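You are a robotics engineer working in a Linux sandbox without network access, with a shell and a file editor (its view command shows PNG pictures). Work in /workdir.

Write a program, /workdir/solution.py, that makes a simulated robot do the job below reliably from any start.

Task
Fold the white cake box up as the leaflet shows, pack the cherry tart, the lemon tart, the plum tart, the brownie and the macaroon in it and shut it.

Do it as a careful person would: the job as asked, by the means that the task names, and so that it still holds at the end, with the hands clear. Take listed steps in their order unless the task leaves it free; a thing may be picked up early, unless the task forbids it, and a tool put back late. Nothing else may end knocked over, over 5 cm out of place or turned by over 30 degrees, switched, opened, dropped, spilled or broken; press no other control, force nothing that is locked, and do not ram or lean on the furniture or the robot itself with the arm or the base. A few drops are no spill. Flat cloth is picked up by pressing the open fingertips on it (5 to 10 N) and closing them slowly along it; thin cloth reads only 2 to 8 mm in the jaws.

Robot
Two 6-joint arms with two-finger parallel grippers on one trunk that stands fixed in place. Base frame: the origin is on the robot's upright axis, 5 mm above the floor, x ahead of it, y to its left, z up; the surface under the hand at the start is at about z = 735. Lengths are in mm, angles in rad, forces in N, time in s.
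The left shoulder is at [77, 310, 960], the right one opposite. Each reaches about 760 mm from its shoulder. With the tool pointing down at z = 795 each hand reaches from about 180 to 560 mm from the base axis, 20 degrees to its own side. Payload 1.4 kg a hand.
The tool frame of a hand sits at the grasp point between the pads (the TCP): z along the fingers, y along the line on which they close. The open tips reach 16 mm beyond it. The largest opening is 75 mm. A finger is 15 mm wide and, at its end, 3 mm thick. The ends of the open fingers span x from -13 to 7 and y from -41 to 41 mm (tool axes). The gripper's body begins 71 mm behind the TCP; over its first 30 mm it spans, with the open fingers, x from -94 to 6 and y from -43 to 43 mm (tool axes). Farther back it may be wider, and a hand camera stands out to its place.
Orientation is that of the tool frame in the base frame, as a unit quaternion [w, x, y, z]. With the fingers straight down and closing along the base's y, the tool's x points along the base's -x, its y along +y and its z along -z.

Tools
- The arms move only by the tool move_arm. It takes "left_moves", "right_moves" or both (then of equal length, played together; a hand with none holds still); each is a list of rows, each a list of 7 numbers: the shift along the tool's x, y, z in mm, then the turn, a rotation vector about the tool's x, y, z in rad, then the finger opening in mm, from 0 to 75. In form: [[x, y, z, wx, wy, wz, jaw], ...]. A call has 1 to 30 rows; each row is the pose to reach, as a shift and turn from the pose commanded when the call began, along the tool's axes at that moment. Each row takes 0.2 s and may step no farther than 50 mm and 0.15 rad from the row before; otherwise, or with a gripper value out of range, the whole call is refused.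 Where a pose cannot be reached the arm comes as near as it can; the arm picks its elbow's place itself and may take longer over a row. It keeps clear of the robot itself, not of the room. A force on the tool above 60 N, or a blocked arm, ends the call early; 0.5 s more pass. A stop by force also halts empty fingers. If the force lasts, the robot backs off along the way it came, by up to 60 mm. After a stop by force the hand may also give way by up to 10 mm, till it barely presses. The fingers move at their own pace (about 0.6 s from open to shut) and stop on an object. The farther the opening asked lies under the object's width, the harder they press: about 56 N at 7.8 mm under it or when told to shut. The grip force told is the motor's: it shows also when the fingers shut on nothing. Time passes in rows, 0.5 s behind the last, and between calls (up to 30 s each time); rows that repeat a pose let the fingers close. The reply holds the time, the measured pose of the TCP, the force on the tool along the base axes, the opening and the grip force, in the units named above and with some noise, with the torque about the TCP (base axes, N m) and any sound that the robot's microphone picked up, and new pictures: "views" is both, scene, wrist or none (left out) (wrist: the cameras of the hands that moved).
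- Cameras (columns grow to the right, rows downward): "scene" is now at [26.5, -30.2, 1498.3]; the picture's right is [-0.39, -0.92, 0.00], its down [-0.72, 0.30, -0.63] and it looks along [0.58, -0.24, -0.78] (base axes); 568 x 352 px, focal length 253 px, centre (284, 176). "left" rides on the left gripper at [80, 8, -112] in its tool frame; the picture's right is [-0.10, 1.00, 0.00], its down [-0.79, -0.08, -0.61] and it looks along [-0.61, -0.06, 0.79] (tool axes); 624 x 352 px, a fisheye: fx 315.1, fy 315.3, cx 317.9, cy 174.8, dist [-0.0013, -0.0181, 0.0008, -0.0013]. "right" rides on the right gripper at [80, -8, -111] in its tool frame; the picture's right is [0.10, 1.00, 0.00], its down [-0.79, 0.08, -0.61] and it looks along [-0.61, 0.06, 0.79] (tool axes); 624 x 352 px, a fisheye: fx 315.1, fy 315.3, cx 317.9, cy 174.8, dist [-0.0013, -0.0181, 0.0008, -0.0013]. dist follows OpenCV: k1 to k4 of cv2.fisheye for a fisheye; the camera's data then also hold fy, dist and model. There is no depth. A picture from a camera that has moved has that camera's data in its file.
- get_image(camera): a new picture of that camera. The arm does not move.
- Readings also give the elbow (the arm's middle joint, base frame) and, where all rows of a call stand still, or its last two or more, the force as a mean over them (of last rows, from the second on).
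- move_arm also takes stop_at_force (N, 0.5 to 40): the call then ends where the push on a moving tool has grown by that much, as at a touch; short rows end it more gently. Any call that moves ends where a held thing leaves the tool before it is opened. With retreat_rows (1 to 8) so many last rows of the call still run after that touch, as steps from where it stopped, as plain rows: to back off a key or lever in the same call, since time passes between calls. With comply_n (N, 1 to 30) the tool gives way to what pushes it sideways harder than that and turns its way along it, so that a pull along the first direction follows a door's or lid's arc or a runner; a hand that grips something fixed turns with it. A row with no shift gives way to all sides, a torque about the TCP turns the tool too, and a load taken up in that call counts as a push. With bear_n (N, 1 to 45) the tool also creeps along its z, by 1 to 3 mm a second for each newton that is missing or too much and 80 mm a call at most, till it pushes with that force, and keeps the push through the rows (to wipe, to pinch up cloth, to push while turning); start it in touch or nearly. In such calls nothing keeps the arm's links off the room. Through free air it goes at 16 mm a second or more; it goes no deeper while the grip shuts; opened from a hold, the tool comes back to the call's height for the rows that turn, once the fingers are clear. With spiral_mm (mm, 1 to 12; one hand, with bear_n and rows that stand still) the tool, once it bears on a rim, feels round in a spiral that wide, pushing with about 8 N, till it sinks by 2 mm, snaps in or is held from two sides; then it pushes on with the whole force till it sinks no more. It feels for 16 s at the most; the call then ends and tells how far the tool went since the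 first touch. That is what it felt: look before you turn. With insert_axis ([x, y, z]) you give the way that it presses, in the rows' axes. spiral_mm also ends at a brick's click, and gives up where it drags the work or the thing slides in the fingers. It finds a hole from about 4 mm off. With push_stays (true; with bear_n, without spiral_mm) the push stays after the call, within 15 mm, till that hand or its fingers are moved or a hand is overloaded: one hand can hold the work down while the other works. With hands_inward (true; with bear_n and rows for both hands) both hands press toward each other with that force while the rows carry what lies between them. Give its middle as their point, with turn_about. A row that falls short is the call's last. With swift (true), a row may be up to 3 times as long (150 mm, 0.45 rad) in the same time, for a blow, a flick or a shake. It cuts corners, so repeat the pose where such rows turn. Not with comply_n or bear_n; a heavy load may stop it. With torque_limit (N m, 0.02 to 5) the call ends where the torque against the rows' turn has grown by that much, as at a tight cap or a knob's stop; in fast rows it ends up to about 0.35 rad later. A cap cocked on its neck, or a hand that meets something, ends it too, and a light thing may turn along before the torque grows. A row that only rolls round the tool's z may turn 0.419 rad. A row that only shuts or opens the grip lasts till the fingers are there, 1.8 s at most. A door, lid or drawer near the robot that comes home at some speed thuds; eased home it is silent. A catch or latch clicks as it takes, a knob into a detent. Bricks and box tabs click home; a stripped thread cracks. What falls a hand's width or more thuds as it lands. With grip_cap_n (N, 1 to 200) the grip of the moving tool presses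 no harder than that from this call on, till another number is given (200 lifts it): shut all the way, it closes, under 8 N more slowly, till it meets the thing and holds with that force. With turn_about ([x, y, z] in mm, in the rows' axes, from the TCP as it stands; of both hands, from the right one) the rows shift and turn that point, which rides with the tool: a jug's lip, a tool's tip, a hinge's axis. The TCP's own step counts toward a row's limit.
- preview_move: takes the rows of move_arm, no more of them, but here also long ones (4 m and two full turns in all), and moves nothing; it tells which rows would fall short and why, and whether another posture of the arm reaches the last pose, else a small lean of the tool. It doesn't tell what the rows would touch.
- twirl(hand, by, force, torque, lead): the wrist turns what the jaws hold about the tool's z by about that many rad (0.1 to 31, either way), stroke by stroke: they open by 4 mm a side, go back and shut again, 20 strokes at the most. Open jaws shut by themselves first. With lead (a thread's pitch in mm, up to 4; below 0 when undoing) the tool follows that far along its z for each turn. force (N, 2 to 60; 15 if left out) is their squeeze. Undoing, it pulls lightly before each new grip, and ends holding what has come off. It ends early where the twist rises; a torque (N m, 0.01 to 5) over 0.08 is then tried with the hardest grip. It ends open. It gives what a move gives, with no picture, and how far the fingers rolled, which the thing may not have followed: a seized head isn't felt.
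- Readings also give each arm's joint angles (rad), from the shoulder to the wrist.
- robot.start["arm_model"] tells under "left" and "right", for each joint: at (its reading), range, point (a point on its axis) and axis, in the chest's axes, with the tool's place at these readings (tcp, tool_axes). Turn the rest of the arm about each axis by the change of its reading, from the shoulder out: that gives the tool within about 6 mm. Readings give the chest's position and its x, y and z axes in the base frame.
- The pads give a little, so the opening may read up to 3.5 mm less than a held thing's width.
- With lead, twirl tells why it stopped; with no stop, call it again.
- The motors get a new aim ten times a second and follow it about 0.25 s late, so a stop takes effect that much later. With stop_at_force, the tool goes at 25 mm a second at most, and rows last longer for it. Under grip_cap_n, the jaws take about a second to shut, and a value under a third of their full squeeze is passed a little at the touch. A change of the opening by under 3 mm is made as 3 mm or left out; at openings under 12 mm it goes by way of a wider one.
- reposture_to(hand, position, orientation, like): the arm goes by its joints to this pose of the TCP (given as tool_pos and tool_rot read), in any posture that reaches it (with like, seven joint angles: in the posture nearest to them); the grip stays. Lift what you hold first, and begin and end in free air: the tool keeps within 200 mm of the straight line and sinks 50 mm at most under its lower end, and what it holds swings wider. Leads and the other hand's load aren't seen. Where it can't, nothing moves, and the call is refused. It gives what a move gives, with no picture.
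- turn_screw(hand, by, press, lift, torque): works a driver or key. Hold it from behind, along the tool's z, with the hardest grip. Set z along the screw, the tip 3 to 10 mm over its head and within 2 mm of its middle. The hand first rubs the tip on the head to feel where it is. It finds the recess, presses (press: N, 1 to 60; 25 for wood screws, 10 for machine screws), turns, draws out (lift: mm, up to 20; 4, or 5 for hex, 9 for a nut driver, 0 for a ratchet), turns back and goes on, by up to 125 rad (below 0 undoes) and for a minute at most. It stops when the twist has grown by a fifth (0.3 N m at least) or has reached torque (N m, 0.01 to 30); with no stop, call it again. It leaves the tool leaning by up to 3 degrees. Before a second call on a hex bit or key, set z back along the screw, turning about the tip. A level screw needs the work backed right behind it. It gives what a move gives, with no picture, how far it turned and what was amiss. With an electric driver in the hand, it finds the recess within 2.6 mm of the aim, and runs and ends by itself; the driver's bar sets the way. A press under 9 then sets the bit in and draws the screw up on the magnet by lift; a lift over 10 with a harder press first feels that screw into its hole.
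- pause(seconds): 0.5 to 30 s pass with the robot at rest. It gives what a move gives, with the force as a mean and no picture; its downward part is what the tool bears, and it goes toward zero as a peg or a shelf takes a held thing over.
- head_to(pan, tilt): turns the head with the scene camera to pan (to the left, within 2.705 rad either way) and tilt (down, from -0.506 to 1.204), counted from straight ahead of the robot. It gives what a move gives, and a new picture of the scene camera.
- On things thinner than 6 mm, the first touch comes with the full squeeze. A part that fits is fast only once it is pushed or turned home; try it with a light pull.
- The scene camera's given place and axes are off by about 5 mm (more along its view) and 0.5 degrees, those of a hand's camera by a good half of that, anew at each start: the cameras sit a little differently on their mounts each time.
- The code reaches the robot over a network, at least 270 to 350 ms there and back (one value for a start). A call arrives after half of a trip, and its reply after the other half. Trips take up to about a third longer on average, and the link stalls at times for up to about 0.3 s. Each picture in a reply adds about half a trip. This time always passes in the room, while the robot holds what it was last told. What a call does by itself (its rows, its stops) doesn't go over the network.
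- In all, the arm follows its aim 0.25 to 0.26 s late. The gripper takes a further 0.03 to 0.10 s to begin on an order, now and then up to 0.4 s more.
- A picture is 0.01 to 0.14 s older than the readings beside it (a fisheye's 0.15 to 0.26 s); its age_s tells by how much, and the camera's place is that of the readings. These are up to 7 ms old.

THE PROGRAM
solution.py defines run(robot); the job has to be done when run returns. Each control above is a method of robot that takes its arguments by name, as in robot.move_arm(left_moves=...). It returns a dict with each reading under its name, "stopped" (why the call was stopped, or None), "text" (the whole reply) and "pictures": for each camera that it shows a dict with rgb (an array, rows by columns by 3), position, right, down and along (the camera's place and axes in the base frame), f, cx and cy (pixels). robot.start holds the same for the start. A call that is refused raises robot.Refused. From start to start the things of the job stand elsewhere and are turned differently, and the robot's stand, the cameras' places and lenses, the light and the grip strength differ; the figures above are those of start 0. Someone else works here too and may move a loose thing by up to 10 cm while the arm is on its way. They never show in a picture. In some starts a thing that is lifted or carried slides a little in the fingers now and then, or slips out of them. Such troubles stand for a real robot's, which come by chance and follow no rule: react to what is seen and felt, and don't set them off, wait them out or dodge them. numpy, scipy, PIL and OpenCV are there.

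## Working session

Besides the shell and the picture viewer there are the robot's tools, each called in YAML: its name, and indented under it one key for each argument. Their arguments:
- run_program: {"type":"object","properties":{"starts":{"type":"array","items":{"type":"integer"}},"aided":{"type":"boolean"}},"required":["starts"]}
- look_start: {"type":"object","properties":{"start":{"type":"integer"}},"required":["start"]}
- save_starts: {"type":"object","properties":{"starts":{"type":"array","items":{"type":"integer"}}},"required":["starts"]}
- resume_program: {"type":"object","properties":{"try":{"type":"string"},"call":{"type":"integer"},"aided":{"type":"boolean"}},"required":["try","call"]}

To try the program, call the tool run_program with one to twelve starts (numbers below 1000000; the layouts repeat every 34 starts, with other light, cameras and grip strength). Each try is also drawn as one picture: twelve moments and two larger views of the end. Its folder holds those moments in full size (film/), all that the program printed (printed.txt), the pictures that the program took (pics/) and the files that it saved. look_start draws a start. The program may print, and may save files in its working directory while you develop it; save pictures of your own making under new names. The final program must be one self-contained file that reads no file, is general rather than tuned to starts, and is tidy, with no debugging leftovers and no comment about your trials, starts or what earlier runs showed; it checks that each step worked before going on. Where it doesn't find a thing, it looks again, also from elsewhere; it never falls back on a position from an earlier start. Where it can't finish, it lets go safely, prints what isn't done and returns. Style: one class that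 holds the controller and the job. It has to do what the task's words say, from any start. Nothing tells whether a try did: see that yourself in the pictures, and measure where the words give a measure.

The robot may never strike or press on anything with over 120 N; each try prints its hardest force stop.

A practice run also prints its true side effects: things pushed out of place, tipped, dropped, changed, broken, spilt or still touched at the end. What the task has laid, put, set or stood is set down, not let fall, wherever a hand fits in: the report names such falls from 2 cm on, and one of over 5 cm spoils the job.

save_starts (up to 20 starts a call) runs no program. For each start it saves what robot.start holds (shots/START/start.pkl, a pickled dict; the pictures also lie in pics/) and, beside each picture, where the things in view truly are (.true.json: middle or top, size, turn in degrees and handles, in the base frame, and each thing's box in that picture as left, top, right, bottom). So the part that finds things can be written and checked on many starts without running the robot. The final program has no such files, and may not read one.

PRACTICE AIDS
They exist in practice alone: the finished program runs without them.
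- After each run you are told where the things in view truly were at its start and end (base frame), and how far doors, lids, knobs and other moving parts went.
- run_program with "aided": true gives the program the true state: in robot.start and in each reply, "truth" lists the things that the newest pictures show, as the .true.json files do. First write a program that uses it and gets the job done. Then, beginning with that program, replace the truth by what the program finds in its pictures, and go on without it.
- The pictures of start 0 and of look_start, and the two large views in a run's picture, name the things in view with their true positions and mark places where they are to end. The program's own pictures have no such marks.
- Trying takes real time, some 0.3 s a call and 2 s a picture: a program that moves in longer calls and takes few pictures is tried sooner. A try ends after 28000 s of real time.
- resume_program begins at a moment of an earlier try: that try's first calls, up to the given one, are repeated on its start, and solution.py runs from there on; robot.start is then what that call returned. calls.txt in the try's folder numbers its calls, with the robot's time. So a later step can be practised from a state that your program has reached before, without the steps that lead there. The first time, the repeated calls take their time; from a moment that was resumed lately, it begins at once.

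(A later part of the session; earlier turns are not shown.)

```bash
cd /workdir/dev; python3 c.py | tail -32 | head -14; grep -h '@' ../runs/13[67]_start*/notes.txt | cut -c1-250 | head -50
```

```text
312 set_down l 9 jaw 32.0 w 34.7 g 3.6 F [-3.5, 4.1, 2.6] 
313 set_down l 12 jaw 70.0 w 69.8 g 0.1 F [0.7, 0.5, -0.7] [('plum ', [466.0, 252.0, 771.0], 0)]
316 take l 18 jaw 70.0 w 69.8 g 0.1 F [-0.9, -0.5, -0.1] [('plum ', [466.0, 252.0, 771.0], 0)]
317 take l 3 jaw 70.0 w 69.8 g 0.0 F [-0.1, -0.1, 1.0] [('plum ', [466.0, 252.0, 771.0], 0)]
318 take l 1 jaw 70.0 w 69.8 g 0.0 F [-3.7, -0.5, 0.3] 
319 close_on l 3 jaw 70.0 w 69.8 g 0.1 F [-2.9, 0.1, 1.3] 
320 close_on l 2 jaw 70.0 w 69.8 g 0.0 F [-0.1, -0.1, -0.4] 
321 close_on l 2 jaw 70.0 w 69.8 g 0.1 F [2.1, 0.3, 0.2] 
322 set_jaws l 9 jaw 32.0 w 35.9 g 3.0 F [-1.0, -0.2, -0.6] 
323 pack l 23 jaw 32.0 w 32.8 g 4.3 F [-2.3, 2.8, -0.1] [('plum ', [372.0, -114.0, 819.0], 1)]
324 set_down l 9 jaw 32.0 w 32.8 g 4.1 F [1.7, -1.6, 2.0] 
325 set_down l 12 jaw 70.0 w 69.8 g 0.1 F [2.9, -3.1, -1.6] [('plum ', [373.0, -114.0, 762.0], 0)]
328 take l 28 jaw 64.0 w 64.0 g 0.0 F [-1.8, 0.0, 1.1] [('plum ', [373.0, -114.0, 762.0], 0)]
329 take l 3 jaw 64.0 w 64.0 g 0.1 F [-0.2, 0.3, 0.2] [('plum ', [373.0, -114.0, 762.0], 0)]
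 22 @ cher l 25 [408.0, 350.0, 768.0] 47-0.1:0.1 46+0.2:0.0 45+0.2:1.5 44-0.8:5.0* -> 43.2 4.7 [407.0, 351.0, 822.0] 0
 37 @ lemo l 25 [430.0, 273.0, 768.0] 47+0.2:0.0 46+0.2:0.0 45+0.2:0.3 44-1.1:4.0* -> 42.9 4.5 [431.0, 273.0, 818.0] 0
 54 @ plum l 25 [453.0, 196.0, 768.0] 47-0.1:0.0 46-0.1:0.3 45+0.2:0.5 44-2.1:7.4* -> 44.9 0.0 [452.0, 196.0, 768.0] 0
 72 @ brow l 25 [346.0, 294.0, 770.0] 41+0.2:0.1 40+0.3:0.7 39+0.3:1.2 38-0.7:2.8* 37-1.0:4.6* -> 36.0 4.6 [348.0, 295.0, 831.0] 0
 88 @ maca l 25 [372.0, 208.0, 770.0] 43-0.1:0.0 42-0.1:0.0 41+0.2:0.9 40-0.4:9.0* -> 39.6 9.0 [375.0, 209.0, 828.0] 0
 28 @ cher l 25 [435.0, 278.0, 761.0] 47-0.1:0.0 46+0.0:0.1 45+0.0:0.1 44+0.1:0.3* 43-1.8:0.5* 42-1.3:0.8* 41-6.2:17.3 -> 40.7 0.1 [435.0, 279.0, 761.0] 0
 57 @ lemo l 25 [358.0, 302.0, 761.0] 47-0.5:0.0 46-0.2:0.4 45-0.2:0.3 44-0.1:0.3* 43-0.1:0.0* 42+0.0:0.2* 41-0.1:0.0* 40-0.3:0.1* 39-0.8:0.8* 38-1.7:1.7* -> 36.3 1.1 [356.0, 305.0, 805.0] 0
 84 @ plum l 25 [282.0, 326.0, 761.0] 47+0.3:0.1 46+0.4:0.1 45+1.0:0.1 44-0.1:0.3* 43-0.1:0.9* 42+0.0:0.6* 41-1.7:1.2* 40-1.4:1.1* 39-1.2:1.4* 38-1.7:2.0* -> 37.8 0.0 [285.0, 326.0, 761.0] 0
112 @ brow l 25 [423.0, 360.0, 762.0] 41+0.0:0.1 40+0.3:0.8 39+1.3:0.0 38+0.4:0.1 37-1.1:0.5* 36+0.1:0.8 35-1.8:1.2 34-1.3:1.3* 33-1.5:1.5 32-0.3:1.0 -> 32.3 2.5 [422.0, 365.0, 820.0] 1
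140 @ maca l 25 [337.0, 386.0, 763.0] 43+0.3:0.0 42+0.4:0.0 41+0.0:0.0 40+0.1:0.1 39+0.1:0.1 38-0.6:0.0 37-0.3:0.1 36-0.1:1.5 35+0.3:2.6 34+0.4:6.2 -> 34.4 6.9 [339.0, 389.0, 813.0] 0
 34 @ cher l 25 [314.0, 300.0, 771.0] 47+0.1:0.1 46+0.2:0.5 45-2.2:1.0 44+0.0:0.7* 43+0.1:0.8* 42-1.7:0.6 41-0.7:1.1* 40-2.2:1.7* 39-1.8:0.9* 38-2.0:2.0* -> 37.5 0.0 [314.0, 303.0, 771.0] 0
 63 @ lemo l 25 [390.0, 276.0, 771.0] 47-0.5:0.0 46-0.4:0.3 45-0.4:0.8 44-0.3:0.4* 43-0.2:0.2* 42-0.1:0.6* 41-1.9:0.7* 40-1.6:0.6* 39+0.1:0.0* 38-2.4:5.9* -> 38.1 0.9 [389.0, 279.0, 813.0] 1
 92 @ plum l 25 [466.0, 251.0, 771.0] 47+0.1:0.0 46+0.2:0.1 45+0.3:0.0 44+1.0:0.2 43-1.1:0.4* 42+0.2:1.1* 41-0.1:0.1* 40-1.6:1.1* 39-1.5:0.6* 38-2.0:0.7* -> 38.4 0.1 [461.0, 253.0, 771.0] 0
115 @ brow l 25 [326.0, 218.0, 772.0] 41+0.5:0.0 40+0.3:0.1 39-1.8:2.0 38-1.1:2.5 37+0.2:2.2 36-0.7:3.9* -> 35.3 4.3 [324.0, 220.0, 825.0] 1
132 @ maca l 25 [411.0, 191.0, 772.0] 43+0.4:0.0 42+0.5:0.1 41+0.5:0.3 40-1.2:3.8 -> 38.8 3.7 [410.0, 192.0, 817.0] 0
 40 @ cher l 52 [700.0, 99.0, 761.0] 47+0.0:0.0 46+0.0:0.1 45+0.1:0.1 44+0.1:0.6* 43-1.8:2.2* 42-1.7:2.4* 41-1.1:1.8* 40-1.4:2.8* 39-1.4:4.4* -> 37.6 5.5 [700.0, 99.0, 813.0] 1
 69 @ lemo l 35 [622.0, 82.0, 761.0] 47-0.4:0.1 46-0.2:0.1 45-0.1:0.8 44+0.1:0.4* 43+0.3:1.0 42+0.0:0.2* 41+0.2:0.0* 40-1.1:1.5* 39+0.1:1.3 38-0.4:0.1* -> 37.8 0.6 [617.0, 79.0, 803.0] 1
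 94 @ plum l 25 [544.0, 64.0, 761.0] 47-0.2:0.0 46-0.2:0.3 45-0.1:0.0 44+0.1:0.7* 43+0.3:0.9 42-1.9:2.7* 41-1.3:2.9* 40-0.7:3.4* -> 39.3 3.2 [536.0, 60.0, 805.0] 1
121 @ brow l 35 [649.0, 164.0, 763.0] 41+0.4:0.0 40+0.3:0.1 39+0.5:0.0 38+1.3:0.1 37+0.0:0.1* 36+0.1:0.5 35+0.3:1.1 34-1.7:2.5 33-0.9:3.5 -> 31.9 3.8 [644.0, 156.0, 822.0] 1
138 @ maca l 25 [561.0, 144.0, 763.0] 43+0.0:0.1 42+0.0:0.0 41+0.2:0.6 40-1.4:4.7* -> 38.6 4.2 [558.0, 138.0, 818.0] 0
 28 @ cher 1 24 41:4.1>41:2.9 44:0.9>44:1.2 43:0.7 43:1.1 43:1.1 44:0.9 [3.2, 2.6]
 42 @ cher 1 5 44:8.7>42:1.0 44:0.7>44:0.4 40:2.2 40:3.0 44:0.5 39:3.1 [1.3, 1.4]
 56 @ cher 2.5 24 43:9.1>40:2.8 42:12.4>40:2.2 42:1.9 40:2.8 40:2.6 40:2.7 [2.6, 2.8]
 70 @ cher 2.5 5 42:2.2>41:1.9 42:11.4>39:3.5 39:4.7 38:4.2 39:3.5 41:2.0 [1.7, 1.5]
 90 @ brow 1 24 39:8.0>36:6.2 38:3.8>38:3.9 40:0.8 37:4.8 38:3.3 37:4.9 [2.4, 2.7]
104 @ brow 1 5 39:2.3>39:2.4 39:1.4>39:1.8 38:2.1 39:1.4 40:1.0 39:0.9 [1.4, 1.4]
118 @ brow 2.5 24 38:3.6>38:3.7 38:3.8>38:3.9 38:3.7 38:4.4 39:2.6 38:3.7 [2.7, 2.6]
132 @ brow 2.5 5 36:7.1>36:5.7 39:1.5>39:1.7 38:2.8 37:4.6 37:3.8 38:2.6 [1.4, 1.2]
154 @ maca 1 24 40:0.4>33:4.7 34:3.1>34:2.8 34:3.8 32:5.4 33:1.7 34:1.1 [2.8, 3.2]
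168 @ maca 1 5 32:2.3>32:2.6 32:2.1>33:2.3 32:2.9 33:2.4 32:3.9 33:2.0 [1.8, 2.0]
182 @ maca 2.5 24 31:17.5>31:6.4 31:4.8>31:4.3 31:4.1 31:4.5 31:4.3 31:3.8 [3.7, 3.2]
196 @ maca 2.5 5 32:1.1>30:5.4 30:4.3>30:4.8 31:4.4 30:5.3 30:3.9 30:4.1 [1.8, 2.2]
 27 @ cher 1 24 44:3.4>44:3.8 45:1.6>45:2.0 44:3.8 43:5.8 43:5.2 44:3.8 [2.6, 2.6]
 41 @ cher 1 5 45:1.1>45:1.8 45:0.7>45:1.2 46:0.6 46:0.6 44:2.6 45:1.0 [1.4, 1.4]
 55 @ cher 2.5 24 44:4.0>44:3.8 44:3.0>44:2.9 44:3.6 42:5.5 44:3.8 44:3.7 [2.6, 2.8]
 69 @ cher 2.5 5 45:1.4>45:1.8 44:10.2>42:7.0 45:1.5 43:6.3 45:2.0 42:6.1 [1.2, 1.2]
 91 @ brow 1 24 38:1.9>38:1.8 38:2.0>38:2.7 38:1.9 36:4.7 38:2.5 40:0.2 [2.6, 2.6]
105 @ brow 1 5 38:2.2>38:2.1 38:1.3>38:1.7 36:5.2 39:1.1 38:1.8 39:0.6 [1.4, 1.4]
119 @ brow 2.5 24 38:2.5>38:2.1 37:2.7>37:2.0 37:3.6 38:2.3 38:2.8 38:2.4 [2.8, 2.6]
133 @ brow 2.5 5 37:3.1>37:4.0 37:3.8>37:3.4 38:2.0 38:1.4 37:2.9 37:3.3 [1.6, 1.2]
153 @ maca 1 24 41:3.2>41:3.2 40:18.1>40:5.1 41:1.6 40:4.9 40:4.5 40:4.9 [3.0, 2.6]
167 @ maca 1 5 41:2.5>41:3.0 41:1.9>41:1.7 41:3.3 40:4.0 41:3.1 41:1.9 [1.4, 1.2]
181 @ maca 2.5 24 40:5.3>40:5.3 40:6.0>40:6.3 40:5.9 40:5.2 40:5.5 40:4.9 [2.8, 3.3]
195 @ maca 2.5 5 40:18.5>40:5.4 40:7.7>40:6.6 40:6.5 40:5.9 40:6.3 40:6.4 [1.4, 1.2]
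 36 @ cher 1 24 43:0.5>43:1.1 42:3.9>42:1.5 43:1.2 43:0.5 43:1.2 42:1.9 [2.9, 2.7]
 50 @ cher 1 5 43:2.6>43:1.4 45:0.1>35:21.2 35:3.2 39:0.9 38:0.9 39:0.4 [1.3, 1.5]
 64 @ cher 2.5 24 38:1.7>34:4.8 37:6.1>36:2.1 36:2.8 36:1.6 36:2.3 37:2.2 [3.3, 3.2]
 78 @ cher 2.5 5 34:6.2>34:4.8 38:11.0>36:3.2 34:4.2 36:3.0 34:4.1 36:2.9 [2.3, 1.8]
100 @ brow 1 24 37:3.9>36:2.0 38:1.4>38:1.0 36:2.1 37:1.8 38:1.9 36:2.4 [2.5, 2.6]
114 @ brow 1 5 36:3.1>36:2.6 38:1.4>38:1.6 38:1.1 36:2.0 34:3.9 39:0.5 [1.5, 1.5]
```

```bash
cd /workdir/dev; rm -f /tmp/*.png; cat > c.py <<'E'
from ov import *
ims=[];lab=[]
for name in ('168_start131','168_start138','168_start137','168_start130','168_start132'):
    L=load(name); i=0
    for k,r,e in L:
        if e and e.get('tag','').endswith('pack') and k=='move_arm' and e['args'].get('views')=='both':
            h='left' if 'left_moves' in e['args'] else 'right'; kind=list(S.PASTRIES)[i]; i+=1
            t=[t for t in r['truth'] if t['name']==kind]
            s,_,_=at(L,e['n']); s.reading.update(r)
            if i<4:
                print(name[9:],kind,h,r[h+'_gripper_width'],t and (t[0].get('size'),t[0]['tilt'],S.apply(S.inverse(s.tool(h)),t[0]['centre']).round(1)))
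                ims.append(r['pictures'][h]['rgb'][110:270,218:418]); lab.append(f"{name[9:]} {r[h+'_gripper_width']}")
print(t)
sheet(ims,3,k=1.8,labels=lab)
E
python3 c.py
```

```text
131 cherry tart left 43.6 ([46.0, 46.0, 22.0], 1, array([-3.3,  7.6,  6.2]))
131 lemon tart left 43.2 ([46.0, 46.0, 22.0], 0, array([3. , 5.3, 9.8]))
131 plum tart left 43.6 ([46.0, 46.0, 22.0], 1, array([3.6, 3.7, 6.5]))
138 cherry tart left 42.5 ([46.0, 46.0, 22.0], 1, array([-1.3,  5.1, 11.7]))
138 lemon tart left 35.0 ([46.0, 46.0, 22.0], 1, array([-2.7,  4.7, 12.5]))
138 plum tart left 42.5 ([46.0, 46.0, 22.0], 1, array([-2.1,  4.2, 13. ]))
137 cherry tart left 39.8 ([46.0, 46.0, 22.0], 1, array([-4. ,  4.8, 13.2]))
137 lemon tart left 39.8 ([46.0, 46.0, 22.0], 1, array([-3.9,  3.4, 14.3]))
137 plum tart left 39.8 ([46.0, 46.0, 22.0], 0, array([-10.9,   3.2,  11.5]))
130 cherry tart left 34.7 ([46.0, 46.0, 22.0], 1, array([ 0.2, -1.4, 15.7]))
130 lemon tart left 34.7 ([46.0, 46.0, 22.0], 1, array([-3.4, -1.4, 17.1]))
130 plum tart left 32.8 ([46.0, 46.0, 22.0], 1, array([ 0.3, -1.6,  9.1]))
132 cherry tart left 35.6 ([46.0, 46.0, 22.0], 1, array([-3.5,  9.9, 11. ]))
132 lemon tart left 35.1 ([46.0, 46.0, 22.0], 1, array([ 1.2,  8.8, 12.6]))
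132 plum tart left 35.9 ([46.0, 46.0, 22.0], 1, array([5.6, 7. , 6.9]))
[{'name': 'macaroon', 'centre': [425.0, -75.0, 808.0], 'size': [42.0, 42.0, 25.0], 'yaw': 170.0, 'tilt': 0, 'foot_top_z': [795.0, 821.0]}]
```

View /tmp/a.png

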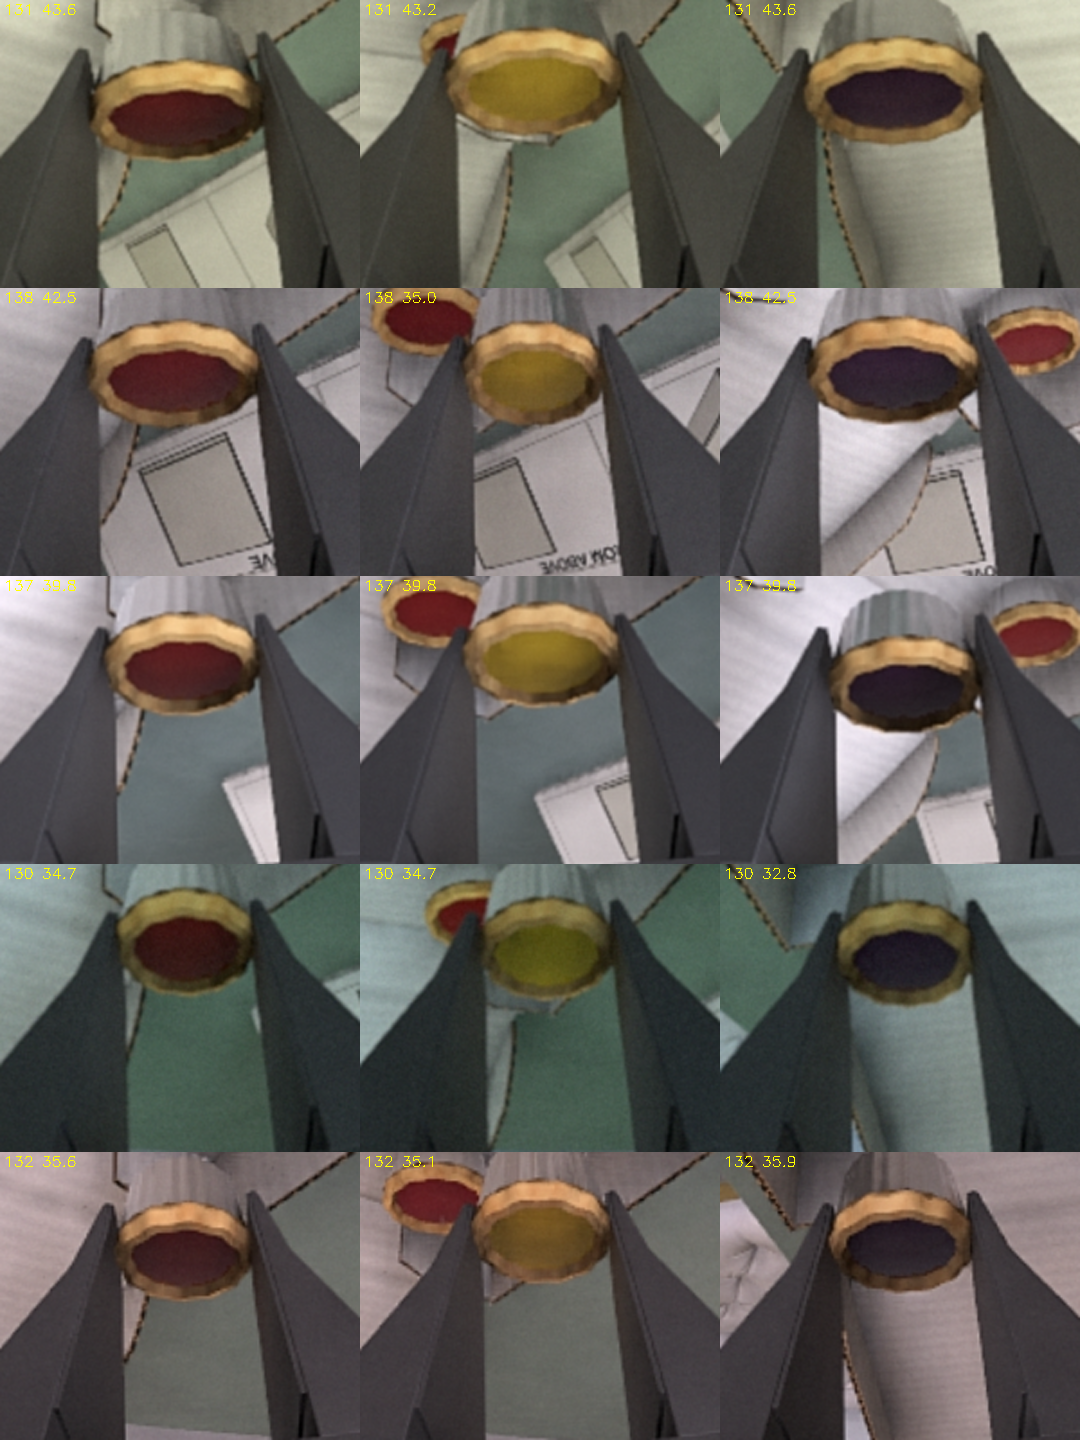

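```bash
cd /workdir/runs; diff <(grep -v '^STATE' 159_start119/solution.py) <(grep -v '^STATE' 160_start119/solution.py) | cut -c1-170 | head -40; cat 160_start119/notes.txt | head -20 | cut -c1-150; cat 159_start119/printed.txt; grep -n "TIGHTEST\b.*=\|set_jaws(hand, " 159_start119/solution.py 148_start106/solution.py 135_start75/solution.py | cut -c1-170; tail -3 168_start138/calls.txt; cd ../dev; python3 gq.py '12?' '13[0-3]' | tail -24
```

```text
2302c2302,2310
< def exp(s): s.work()
---
> def exp(s):
>     h='left'; k=1
>     for cap in (1,2.5,200):
>         for target in (0,10,32):
>             out=[]
>             for i in range(5):
>                 s.call('move_arm',grip_cap_n=200,left_moves=[[0.]*6+[75.]]*3); k=-k
>                 r=s.call('move_arm',grip_cap_n=cap,left_moves=[[0,0,3.*k,0,0,0,float(target)]]); out.append(r['left_gripper_width'])
>             s.say(cap,target,*out)
 10 1 0 65.0 59.9 59.9 59.9 57.1
 20 1 10 45.1 63.0 66.1 57.1 66.1
 30 1 32 59.9 57.1 54.0 57.1 59.1
 40 2.5 0 57.1 57.1 66.1 57.1 57.1
 50 2.5 10 66.1 66.1 38.9 64.7 59.9
 60 2.5 32 56.8 56.8 59.9 56.0 56.8
 70 200 0 0.0 0.0 0.0 0.0 0.0
 80 200 10 10.1 9.8 10.1 9.0 9.8
 90 200 32 32.2 32.2 31.6 31.9 31.9
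 90 END t 148 cpu 1
The box is folded, packed and shut.
159_start119/solution.py:1920:                self.set_jaws(hand, jaw + 4.5, 2)
159_start119/solution.py:1921:                self.set_jaws(hand, jaw, 4)
159_start119/solution.py:1925:            self.set_jaws(hand, 0, 9)
148_start106/solution.py:1891:                self.set_jaws(hand, jaw + 4.5, 2)
148_start106/solution.py:1892:                self.set_jaws(hand, jaw, 4)
148_start106/solution.py:1897:                self.set_jaws(hand, jaw)
135_start75/solution.py:1860:                self.set_jaws(hand, jaw + 4.5, 2)
135_start75/solution.py:1861:                self.set_jaws(hand, jaw, 4)
135_start75/solution.py:1865:            self.set_jaws(hand, 0, 9)
288 1196.4 s move_arm
289 1199.9 s move_arm
290 1200.2 s get_image
```

```bash
cd /workdir/runs; python3 - <<'E'
from PIL import Image
im=Image.open('168_start138/film.png'); print(im.size, im.info)
E
ls 168_start138/film | head -20; cd ../dev; cat > c.py <<'E'
from logs import *
import sys
for name in runs('159*')+runs('164*')+runs('167*')+runs('168*'):
    L=load(name); out=[]; prev=None
    for k,r,e in L:
        if e and e.get('tag','').endswith('pack') and k=='move_arm' and e['args'].get('views')=='both':
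            h='left' if 'left_moves' in e['args'] else 'right'
            out.append(f"{prev[h+'_gripper_width']}/{prev[h+'_grasp_force']}>{r[h+'_gripper_width']-prev[h+'_gripper_width']:+.1f}/{r[h+'_grasp_force']}")
        if e and e.get('tag','').endswith('set_jaws'): prev=r
    if out: print(name.replace('start',''),*out[:-1])
E
python3 c.py
```

```text
(1280, 1000) {}
00_0s.png
01_174s.png
02_361s.png
03_553s.png
04_693s.png
05_822s.png
06_884s.png
07_984s.png
08_1050s.png
09_1154s.png
10_1177s.png
11_1201s.png
159_112 39.7/2.6>+0.0/2.5 39.7/3.2>+0.0/2.4 39.5/2.0>+0.0/2.4 36.3/2.7>+0.0/2.3
159_113 41.4/2.9>+0.0/2.1 41.0/2.7>+0.0/2.5 39.6/5.5>+0.0/4.9 35.6/6.2>+0.0/5.4
159_114 39.0/4.6>+0.0/4.9 39.3/4.0>+0.0/4.1 38.2/6.3>+0.0/5.7 33.8/3.0>+0.0/2.8
159_115 42.2/6.1>+0.0/6.2 42.2/5.9>+0.0/6.6 43.5/2.9>+0.0/3.1 37.0/2.1>-8.5/4.1
159_116 43.4/1.8>+0.0/1.8 43.4/1.8>+0.0/1.4 43.4/1.4>+0.0/2.3 37.4/2.3>+0.0/1.4
159_117 42.0/4.5>+0.0/3.9 42.8/2.8>+0.0/2.8 43.3/1.9>+0.0/1.9 28.3/1.7>-0.2/5.9
159_118 39.3/5.3>+0.0/5.1 39.3/4.7>+0.0/4.5 39.9/3.8>+0.0/3.7 36.9/3.3>-0.3/3.6
159_119 33.3/4.5>+0.0/4.3 33.3/4.4>+0.0/4.0 35.8/2.8>+0.0/2.8 32.8/3.5>+0.0/3.1
159_120 43.4/1.9>+0.0/1.9 41.5/3.8>+0.0/3.9 41.9/3.5>+0.0/3.7 36.0/5.3>+0.0/5.3
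159_122 38.1/3.0>+0.0/3.2 38.9/2.6>+0.0/3.0 38.9/2.3>+0.0/2.5 36.6/2.3>+0.0/2.1
159_123 43.5/2.5>+0.0/1.9 42.8/2.5>+0.0/2.7 43.5/2.3>+0.0/2.5 37.5/1.6>+0.0/2.2
164_108 38.9/5.9>+0.0/5.6 38.9/5.1>+0.0/5.0 39.6/3.7>+0.0/3.7 36.0/2.2>+0.0/2.4
164_50 35.9/1.7>-4.5/0.1 35.9/1.7>-4.5/0.1 35.9/2.9>+0.0/3.7 35.1/3.7>+0.0/3.9 35.9/3.1>+0.0/2.7 33.7/2.7>+0.0/2.5
167_105 39.1/3.2>+0.0/3.4 38.8/5.4>+0.0/5.0 41.3/2.4>+0.0/3.2 33.7/2.6>+0.0/2.7
167_108 38.9/5.3>+0.0/5.4 40.1/3.7>+0.0/4.1 39.8/3.5>+0.0/3.4 33.8/3.7>+0.0/3.9
167_121 39.5/3.1>+0.0/3.2 39.5/3.3>+0.3/3.3 39.5/3.7>+0.0/3.0 33.3/2.2>+0.0/2.5
167_124 42.2/5.6>+0.0/5.6 42.2/5.6>+0.0/5.9 42.2/5.4>+0.0/5.0 37.9/4.6>+0.0/4.5
167_125 39.6/2.5>+0.0/2.6 39.6/3.1>+0.0/3.4 39.4/2.8>+0.0/2.6 37.4/2.4>+0.0/1.5
167_126 40.6/5.3>+0.0/4.7 41.6/4.4>+0.0/3.6 43.6/2.1>+0.0/2.1 33.3/2.2>-0.6/2.4 33.3/2.2>-0.6/1.7
167_128 39.6/2.1>+0.0/1.8 39.5/2.0>+0.0/2.4 38.9/2.5>+0.0/2.6 33.5/2.2>+0.0/2.1
167_129 37.8/2.9>+0.0/2.1 38.7/2.9>+0.0/2.2 37.7/3.2>+0.0/3.3 35.4/5.8>+0.7/5.8
167_26 39.8/3.4>+0.0/3.7 39.8/4.2>+0.0/4.0 39.8/3.4>-0.2/3.6 33.3/2.4>+0.0/2.4
168_105 39.8/3.0>+0.0/2.6 38.8/5.3>+0.0/5.4 41.1/2.7>+0.0/1.9 33.2/3.7>+0.0/3.4
168_121 39.5/3.1>+0.0/3.3 39.3/2.9>+0.0/2.9 41.6/2.5>+0.0/1.8 30.7/5.6>+0.0/4.8
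168_122 37.7/3.6>+0.0/3.4 37.4/4.4>+0.0/4.2 38.9/2.0>+0.0/2.4 36.6/2.4>+0.0/2.2
168_130 34.7/4.2>+0.0/4.0 34.7/3.8>+0.0/4.1 35.9/3.0>-3.1/4.3 36.7/2.2>+0.0/2.8
168_131 43.6/3.2>+0.0/2.9 43.2/3.8>+0.0/3.3 43.6/3.3>+0.0/3.1 34.0/4.5>+0.0/4.6
168_132 35.6/2.2>+0.0/2.0 35.1/1.6>+0.0/1.6 35.9/1.3>+0.0/1.4 32.7/2.8>+0.0/2.5
168_133 37.8/2.8>+0.0/2.9 39.5/2.3>+0.0/2.3 37.5/2.0>+0.0/3.3 33.0/3.8>+0.0/3.5
168_136 39.1/4.0>+0.0/4.7 38.9/4.7>+0.0/4.6 39.8/3.3>+0.0/3.2 33.3/1.7>+0.0/1.4
168_137 39.8/3.1>+0.0/3.0 39.8/2.9>+0.0/2.3 39.2/4.7>+0.6/3.2 37.2/1.4>+0.0/1.1
168_138 42.5/1.6>+0.0/1.8 34.4/6.5>+0.6/7.4 42.5/1.5>+0.0/1.6 36.6/2.0>+0.0/2.5
```

```bash
cd /workdir/dev; W=175 ./nt.sh 168_134 116 156; echo; W=175 ./nt.sh 168_133 130 142; echo; W=175 ./nt.sh 168_136 130 139; echo;  W=175 ./nt.sh 168_135 176 212
```

```text
116 bend front plan 40 jaw 41 w 46 g 11.5
117 see 0.82 front=14 
118 bend front plan 64 jaw 44 w 48 g 8.4
119 see 0.80 front=22 
121 bend front plan 82 jaw 51 w 52 g 0.1
122 see 0.83 front=42 
122 ROLL THE INNER WALL OVER AND LOCK ITS TABS (r+1/-50/12 l+1/45/0) room 9 cpu 1
125 bend front plan 84 jaw 57 w 57 g 0.1
126 see 0.79 top=70 
127 !! stopped in row 15 (left hand): the force on the tool passed its limit at 60 level_inner_wall
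127 FAIL a move ended early (stopped in row 15 (left hand): the force on the tool passed its limit at 60 N (the reading ['double_wall:1560', 'roll_down:1477', 'level_inner_wal
136 see 0.85 front=52 inner=-1 moved [-0.5 -11.3 -1.6] ERR fearR 93/83
137 see 0.81 front=48 inner=-0 moved [0.5 -3.5 -0. ] ERR fearL 93/83
137 SLIDE [407.3 -193.5 191.8] -> [445. -175. 169.]
137 grip (sideR r+1/0/0 0) 15 of 15
138 see 0.70 ERR fearL 94/83
141 see 0.71 ERR fearL 94/83
141 ROLL THE INNER WALL OVER AND LOCK ITS TABS (r+1/50/12 l+1/-45/24) room 11 cpu 27
142 see 0.88 ERR fearL 94/83
144 bend front plan 84 jaw 60 w 60 g 0.1
145 see 0.87 top=70 ERR fearR 93/88 ERR fearL 93/88
146 [[-43, 39], [3, -2]] -42 F [2. 10. 23.] w 59.8 g 0.1 [80, 95, 5, 89, 89, 89, 89] [438.0, -176.0, 745.0] 0 tab -45.0/42.6
147 [[-43, 39], [3, -2]] -42 F [1. 10. 21.] w 59.4 g 0.1 [50, 107, 2, 89, 86, 87, 88] [436.0, -179.0, 745.0] 0 tab -67.8/51.0
148 [[-35, 6], [8, -10]] -20 F [-0. 8. 33.] w 44.2 g 33.8 [58, 67, 55, 116, 114, 90, 90] [437.0, -181.0, 745.0] 0 tab -63.1/42.3
149 [[-43, 38], [3, -2]] -41 F [-0. 8. 23.] w 59.4 g 0.0 [49, 89, 30, 88, 88, 90, 90] [436.0, -182.0, 745.0] 0 tab -67.4/45.9
150 [[-33, 6], [6, -9]] -20 F [-2. 10. 34.] w 39.2 g 31.6 [60, 22, 102, 90, 90, 91, 91] [436.0, -182.0, 745.0] 0 tab -66.5/40.8
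151 [[-44, 39], [3, -3]] -42 F [-1. 7. 22.] w 59.8 g 0.1 [46, 61, 64, 87, 87, 91, 91] [436.0, -186.0, 745.0] 0 tab -72.2/44.1
152 [[-33, 7], [5, -8]] -20 F [-1. 8. 31.] w 38.5 g 35.2 [55, 9, 115, 92, 92, 91, 91] [436.0, -186.0, 745.0] 0 tab -71.4/42.2
153 [[-46, 39], [2, -3]] -41 F [-0. 8. 22.] w 60.5 g 0.1 [46, 57, 69, 88, 88, 91, 91] [436.0, -187.0, 745.0] 0 tab -72.7/43.9
154 FAIL the inner wall does not roll over ['double_wall:1560', 'roll_down:1491']

134 see 0.71 
134 ROLL THE INNER WALL OVER AND LOCK ITS TABS (r+1/-50/12 l+1/45/0) room 11 cpu 32
136 bend front plan 84 jaw 51 w 52 g 6.0
137 see 0.87 top=65 
138 [[-44, 39], [1, -4]] -44 F [2. 8. 16.] w 60.5 g 2.3 [91, 70, 22, 101, 109, 85, 85] [406.0, -61.0, 733.0] 0 tab -37.5/42.8
139 [[-44, 38], [1, -4]] -43 F [1. 7. 17.] w 59.5 g 0.0 [90, 80, 13, 100, 109, 87, 88] [407.0, -61.0, 733.0] 0 tab -37.9/41.3
140 !! stopped in row 13 (left hand): the force on the tool passed its limit at 75 roll_down
140 FAIL a move ended early (stopped in row 13 (left hand): the force on the tool passed its limit at 75 N (the reading ['double_wall:1560', 'roll_down:1484', 'move:488']

132 ROLL THE INNER WALL OVER AND LOCK ITS TABS (r+1/50/12 l+1/-45/24) room 14 cpu 24
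135 bend front plan 84 jaw 53 w 52 g 0.0
136 see 0.82 top=66 
137 !! stopped in row 15 (left hand): the force on the tool passed its limit at 60 level_inner_wall
137 FAIL a move ended early (stopped in row 15 (left hand): the force on the tool passed its limit at 60 N (the reading ['double_wall:1560', 'roll_down:1477', 'level_inner_wal

176 see 0.70 front=24 moved [1.5 -3.6 -0.4] ERR fearL 76/85
177 bend front plan 84 jaw 51 w 51 g 0.1
178 see 0.75 front=42 ERR fearL 76/85
178 SLIDE [436.1 -209.5 180. ] -> [475. -250. 161.]
178 grip (sideR r+1/0/0 0) 15 of 15
182 ROLL THE INNER WALL OVER AND LOCK ITS TABS (r+1/50/12 l+1/-45/24) room 14 cpu 18
185 bend front plan 84 jaw 57 w 57 g 0.0
187 see 0.86 top=68 ERR fearR 93/87 ERR fearL 93/87
188 [[-26, 41], [13, -3]] -49 F [1. 2. 19.] w 58.4 g 0.0 [86, 86, 6, 93, 99, 88, 87] [473.0, -276.0, 740.0] 0 tab -40.9/45.1
189 [[-26, 41], [13, -3]] -49 F [-0. 2. 18.] w 58.4 g 0.1 [80, 91, 5, 89, 92, 88, 88] [472.0, -279.0, 740.0] 0 tab -45.1/45.2
190 [[-12, -6], [13, -13]] -16 F [3. 1. 37.] w 24.1 g 12.1 [88, 96, 62, 90, 90, 90, 90] [472.0, -279.0, 740.0] 0 tab -64.1/4.0
191 [[-14, 7], [12, 0]] -15 F [-1. 0. 14.] w 23.8 g 10.4 [88, 95, 63, 90, 90, 90, 90] [473.0, -279.0, 740.0] 0 tab -64.2/4.0
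191 FAIL the left arm cannot reach a pose ['double_wall:1561', 'squeeze_home:1512', 'move:463', 'aims:442']
197 see 0.84 front=50 inner=12 moved [-7. 0.6 -6.7] ERR fearR 90/82
198 see 0.76 front=47 inner=16 ERR fearR 91/82
198 SLIDE [487. -275.5 172.1] -> [460. -275. 161.]
198 grip (sideR r+1/0/0 0) 13 of 13
199 see 0.82 ERR fearR 91/82
202 see 0.79 ERR fearR 90/82
202 ROLL THE INNER WALL OVER AND LOCK ITS TABS (r+1/50/12 l+1/-45/24) room 11 cpu 17
203 see 0.84 ERR fearR 90/82
205 bend front plan 84 jaw 59 w 60 g 0.1
207 see 0.74 top=76 
208 [[-15, 42], [23, -4]] -49 F [-0. -0. 19.] w 59.7 g 0.0 [89, 59, 32, 96, '-', 82, 82] [462.0, -308.0, 740.0] 0 tab -40.1/46.6
209 [[-15, 43], [23, -4]] -49 F [-1. 1. 20.] w 59.7 g 0.0 [49, 84, 23, 81, '-', 83, 82] [464.0, -311.0, 740.0] 0 tab -70.6/54.5
209 FAIL the left arm cannot reach a pose ['double_wall:1560', 'roll_down:1484', 'move:463', 'aims:442']
```

```bash
cd /workdir/dev; cat > c.py <<'E'
from ov import *
first=True
for name in runs('148*')+runs('159*')+runs('164*')+runs('167*')+runs('168*'):
    L=load(name)
    for i,(k,r,e) in enumerate(L):
        if e and e.get('tag','').endswith('level_inner_wall') and k=='move_arm' and 'views' not in e['args'] and L[i-1][2]['args'].get('views'):
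            s,r0,e0=at(L,e['n']-1); F=S.inverse(s.crease('front')); T0={S.TN.get(t['name'][15:],t['name'][15:]):t for t in r0['truth']}; T={S.TN.get(t['name'][15:],t['name'][15:]):t for t in r.get('truth',[])}
            s.reading.update(r0); h0=S.apply(F@s.tool('right'),S.TIP); s.reading.update(r); h1=S.apply(F@s.tool('right'),S.TIP)
            j=r['left_gripper_width']/2+1.2; tips=sorted(S.apply(F@s.tool('left'),S.TIP+[[0,j,0],[0,-j,0]])[:,1:].round().astype(int).tolist())
            g=lambda T,*ks:[round(T[k]['now']) if k in T else None for k in ks]
            mv=(F[:3,:3]@np.subtract(T['']['centre'],T0['']['centre'])).round()[1] if '' in T and '' in T0 else None
            print(name.replace('start',''),e['n'],len(e['args']['left_moves']),g(T0,'front','top'),g(T,'front','top','inner','fearR','fearL'),tips,'box',mv,'holder',(h1-h0).round()[1],'F',(F[:3,:3]@r['left_ft_force']).round(),(r['stopped'] or '')[11:18])
            if r['stopped'] and first: print(r['stopped']); first=False
E
python3 c.py
```

```text
148_100 123 20 [83, 61] [91, 85, 5, 100, 99] [[-51, 40], [-7, -3]] box 0.0 holder -2.0 F [-1.  6. 18.] 
148_101 151 22 [84, 63] [90, 84, 7, 93, 98] [[-49, 39], [-4, -4]] box 0.0 holder 0.0 F [ 3.  7. 20.] 
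148_102 140 22 [81, 67] [80, 92, 7, 89, 89] [[-48, 37], [-2, -4]] box 0.0 holder -0.0 F [ 3.  5. 21.] 
148_103 125 20 [84, 62] [92, 69, 21, 109, 108] [[-42, 38], [4, -6]] box 0.0 holder -0.0 F [ 1. 10. 18.] 
148_104 122 20 [79, 69] [66, 90, 4, 86, 86] [[-36, 53], [-2, 5]] box 0.0 holder 7.0 F [-1.  1.  0.] row 15 
stopped in row 15 (left hand): the force on the tool passed its limit at 60 N (the readings are from after the stop); the commanded pose is now the measured one
148_104 135 20 [80, 70] [91, 88, 4, 99, 102] [[-43, 37], [2, -4]] box 0.0 holder -0.0 F [ 1.  8. 22.] 
148_106 132 20 [84, 63] [91, 86, 5, 99, 100] [[-47, 39], [-2, -3]] box 0.0 holder -0.0 F [ 2.  8. 19.] 
148_107 122 20 [86, 61] [92, 72, 11, 114, 116] [[-31, 43], [14, 0]] box 0.0 holder -0.0 F [-1. 20. 23.] 
148_109 132 20 [79, 68] [81, 94, 5, 94, 89] [[-54, 40], [-10, -3]] box 0.0 holder -2.0 F [-0.  6. 18.] 
148_109 148 21 [84, 66] [85, 93, 4, 90, 91] [[-44, 41], [2, -1]] box 0.0 holder -0.0 F [ 0.  8. 22.] 
148_110 136 20 [86, 67] [87, 92, 4, 96, 94] [[-46, 37], [0, -5]] box 0.0 holder -0.0 F [ 4.  7. 20.] 
148_111 147 21 [84, 64] [91, 80, 12, 101, 101] [[-47, 39], [-1, -3]] box 0.0 holder -1.0 F [ 3.  5. 18.] 
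159_112 116 21 [84, 60] [92, 69, 18, 111, 109] [[-34, 40], [13, -3]] box 0.0 holder -2.0 F [ 1. 17. 22.] 
159_113 145 22 [78, 66] [91, 80, 11, 107, 107] [[-46, 36], [-2, -6]] box 0.0 holder -0.0 F [ 1.  7. 20.] 
159_114 121 20 [80, 66] [88, 88, 5, 99, 94] [[-53, 40], [-8, -3]] box 0.0 holder -3.0 F [ 0.  4. 18.] 
159_115 131 20 [82, 64] [91, 87, 6, 98, 103] [[-46, 38], [-1, -3]] box 0.0 holder -1.0 F [ 0.  7. 21.] 
159_116 130 20 [83, 64] [87, 88, 5, 101, 95] [[-59, 42], [-17, -2]] box 0.0 holder -7.0 F [-1.  6. 19.] 
159_117 121 20 [83, 65] [91, 80, 9, 106, 106] [[-50, 40], [-5, -4]] box 0.0 holder -1.0 F [-0.  7. 19.] 
159_118 168 20 [82, 62] [84, 91, 5, 90, 90] [[-58, 42], [-15, -1]] box 0.0 holder -3.0 F [-2.  6. 17.] 
159_119 131 20 [84, 63] [90, 86, 4, 106, 103] [[-54, 40], [-10, -3]] box 0.0 holder -3.0 F [ 2.  1. 18.] 
159_120 140 20 [78, 66] [86, 92, 5, 92, 93] [[-45, 36], [1, -5]] box 0.0 holder -0.0 F [ 1.  6. 20.] 
159_121 164 21 [87, 6] [86, 9, 92, 89, 89] [[-44, 38], [1, -4]] box 0.0 holder -0.0 F [ 0.  8. 23.] 
159_121 183 21 [87, 6] [87, 9, 92, 89, 89] [[-44, 38], [1, -3]] box 0.0 holder -1.0 F [ 1.  9. 22.] 
159_121 208 22 [88, 7] [88, 9, 92, 89, 89] [[-43, 38], [2, -3]] box 0.0 holder -0.0 F [-0. 10. 22.] 
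159_121 231 22 [84, 6] [84, 9, 92, 88, 88] [[-44, 38], [2, -3]] box 0.0 holder -0.0 F [ 1.  8. 21.] 
159_122 179 20 [83, 62] [86, 85, 10, 97, 93] [[-50, 43], [-5, -1]] box 0.0 holder -3.0 F [ 0.  7. 19.] 
159_123 142 22 [79, 68] [90, 86, 7, 100, 99] [[-48, 35], [-2, -6]] box 0.0 holder -1.0 F [ 3.  6. 18.] 
164_108 184 21 [83, 62] [88, 88, 6, 102, 100] [[-51, 40], [-7, -2]] box 0.0 holder -2.0 F [ 3.  4. 17.] 
164_122 189 20 [86, 6] [86, 8, 94, 88, 89] [[-49, 41], [-6, -2]] box 0.0 holder -2.0 F [ 2.  5. 20.] 
164_122 208 20 [86, 6] [86, 8, 94, 88, 89] [[-51, 41], [-7, -1]] box 0.0 holder -3.0 F [-2.  6. 19.] 
164_122 238 20 [86, 6] [86, 8, 93, 89, 89] [[-50, 41], [-5, -2]] box 0.0 holder -3.0 F [ 1.  5. 19.] 
164_50 202 20 [84, 63] [82, 93, 5, 89, 89] [[-60, 41], [-17, -3]] box 0.0 holder -4.0 F [ 0.  3. 17.] 
164_50 214 20 [82, 62] [83, 92, 4, 90, 90] [[-59, 41], [-15, -2]] box 0.0 holder -6.0 F [-1.  4. 18.] 
167_105 221 22 [79, 64] [88, 86, 5, 103, 106] [[-72, 36], [-29, -7]] box 0.0 holder -6.0 F [-0. -0. 18.] 
167_105 248 22 [83, 56] [84, 64, 36, 89, None] [[-51, 36], [-6, -7]] box 0.0 holder -2.0 F [ 3.  1. 18.] 
167_108 168 20 [82, 49] [86, 68, 32, 97, 93] [[-49, 39], [-3, -3]] box 0.0 holder -1.0 F [ 3.  6. 20.] 
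167_121 151 21 [79, 70] [91, 81, 9, 113, 105] [[-44, 38], [2, -4]] box 0.0 holder -1.0 F [ 0.  9. 22.] 
167_122 169 20 [82, 45] [93, 38, 55, 109, 107] [[-49, 42], [-5, -2]] box 0.0 holder -2.0 F [ 1.  9. 16.] 
167_122 204 20 [88, 44] [88, 43, 63, 92, None] [[-48, 39], [-4, -2]] box 0.0 holder -2.0 F [ 0.  9. 20.] 
167_122 230 20 [84, 31] [85, 33, 70, 88, 89] [[-52, 40], [-8, -2]] box 0.0 holder -5.0 F [ 2.  5. 19.] 
167_122 267 20 [86, 32] [87, 32, 70, 89, None] [[-51, 40], [-7, -2]] box 0.0 holder -3.0 F [-0.  5. 19.] 
167_124 146 20 [86, 65] [85, 92, 5, 93, 98] [[-52, 39], [-7, -3]] box 0.0 holder -2.0 F [ 1.  4. 17.] 
167_125 155 20 [79, 69] [63, 89, 5, 85, 85] [[-36, 55], [-3, 6]] box 0.0 holder 7.0 F [-0. -0.  1.] row 15 
167_125 175 20 [80, 69] [86, 92, 4, 94, 94] [[-42, 36], [4, -5]] box 0.0 holder -0.0 F [ 2.  8. 20.] 
167_126 140 20 [83, 65] [88, 78, 17, 96, 99] [[-46, 41], [-1, -2]] box 0.0 holder -0.0 F [ 1.  8. 21.] 
167_127 149 20 [85, 18] [87, 20, 81, 89, 89] [[-59, 38], [-14, -4]] box 0.0 holder -5.0 F [-1.  4. 19.] 
167_127 165 20 [82, 16] [83, 23, 80, 88, 88] [[-56, 37], [-12, -5]] box 0.0 holder -5.0 F [ 2.  4. 18.] 
167_127 187 21 [85, 17] [85, 23, 82, 89, 89] [[-53, 37], [-9, -5]] box 0.0 holder -5.0 F [ 2.  3. 20.] 
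167_127 206 21 [85, 17] [88, 22, 80, 89, 89] [[-62, 38], [-19, -4]] box 0.0 holder -6.0 F [-1.  3. 18.] 
167_128 145 21 [82, 71] [91, 72, 20, 101, 101] [[-47, 41], [-2, -2]] box 0.0 holder -2.0 F [ 2.  7. 18.] 
167_129 132 21 [80, 68] [89, 91, 4, 97, 100] [[-43, 38], [2, -2]] box 0.0 holder -2.0 F [ 1.  9. 23.] 
167_130 140 20 [85, 17] [95, 17, 70, 108, 111] [[-45, 44], [0, -1]] box 0.0 holder -0.0 F [-1. 11. 19.] 
167_130 164 20 [86, 17] [85, 23, 80, 88, 88] [[-51, 38], [-6, -4]] box 0.0 holder -2.0 F [ 3.  5. 20.] 
167_130 187 20 [88, 16] [89, 22, 80, 90, 90] [[-47, 39], [-2, -3]] box 0.0 holder -1.0 F [-0.  8. 21.] 
167_26 128 21 [79, 67] [91, 82, 8, 105, 101] [[-48, 39], [-3, -3]] box 0.0 holder -2.0 F [ 0.  7. 17.] 
168_105 197 22 [81, 63] [90, 84, 5, 102, 105] [[-76, 38], [-34, -6]] box 0.0 holder -10.0 F [ 2. -1. 17.] 
168_121 190 22 [79, 65] [91, 80, 10, 111, 105] [[-44, 40], [2, -3]] box 0.0 holder -0.0 F [ 0.  8. 21.] 
168_122 173 20 [80, 63] [91, 81, 9, 108, 106] [[-49, 41], [-6, -2]] box -52.0 holder -3.0 F [-0.  6. 18.] 
168_130 144 20 [84, 65] [92, 64, 27, 113, 104] [[-48, 40], [-3, -3]] box 0.0 holder -2.0 F [ 0.  7. 19.] 
168_131 127 19 [76, 68] [86, 90, 5, 101, 98] [[-55, 40], [-11, -3]] box 0.0 holder -3.0 F [-0.  3. 19.] 
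168_132 171 20 [79, 66] [84, 91, 5, 99, 103] [[-60, 39], [-16, -4]] box 0.0 holder -5.0 F [-1.  3. 17.] 
168_133 138 20 [83, 62] [91, 70, 22, 101, 109] [[-45, 39], [0, -4]] box 0.0 holder -1.0 F [ 2.  8. 16.] 
168_133 155 20 [84, 62] [91, 67, 29, 98, None] [[-48, 37], [-3, -4]] box 0.0 holder -0.0 F [ 2.  4. 16.] 
168_134 127 20 [82, 67] [68, 90, 4, 86, 87] [[-33, 53], [0, 4]] box 0.0 holder 6.0 F [ 3. -2. -0.] row 15 
168_134 146 20 [80, 68] [80, 95, 5, 89, 89] [[-44, 39], [3, -2]] box 0.0 holder -1.0 F [ 2. 10. 23.] 
168_134 166 21 [84, 44] [84, 44, 65, 88, None] [[-41, 40], [6, -2]] box 0.0 holder -0.0 F [ 1.  9. 23.] 
168_134 184 21 [83, 41] [83, 41, 68, 88, None] [[-41, 38], [5, -2]] box 0.0 holder -0.0 F [ 1.  9. 23.] 
168_135 188 21 [80, 65] [86, 86, 6, 93, 99] [[-79, 41], [-37, -3]] box 0.0 holder -8.0 F [ 0.  3. 19.] 
168_135 208 21 [84, 60] [89, 59, 32, 96, None] [[-86, 42], [-45, -4]] box 0.0 holder -9.0 F [-0. -0. 19.] 
168_135 227 21 [88, 59] [90, 60, 33, 96, 96] [[-69, 43], [-26, -2]] box 0.0 holder -7.0 F [ 3. -0. 17.] 
168_135 251 21 [84, 34] [87, 37, 62, 89, 89] [[-65, 42], [-22, -3]] box 0.0 holder -6.0 F [-2.  2. 18.] 
168_136 137 22 [83, 65] [74, 83, 4, 87, 87] [[-33, 58], [0, 9]] box 0.0 holder 8.0 F [1. 1. 1.] row 15 
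168_136 152 22 [83, 65] [91, 88, 4, 103, 100] [[-41, 38], [5, -4]] box 0.0 holder -0.0 F [ 3.  6. 18.] 
168_137 128 20 [80, 65] [91, 80, 10, 110, 110] [[-45, 38], [0, -5]] box 0.0 holder -0.0 F [ 1.  8. 20.] 
168_138 124 20 [84, 63] [84, 83, 17, 91, 89] [[-47, 38], [-1, -4]] box 0.0 holder -0.0 F [ 0.  6. 19.] 
```

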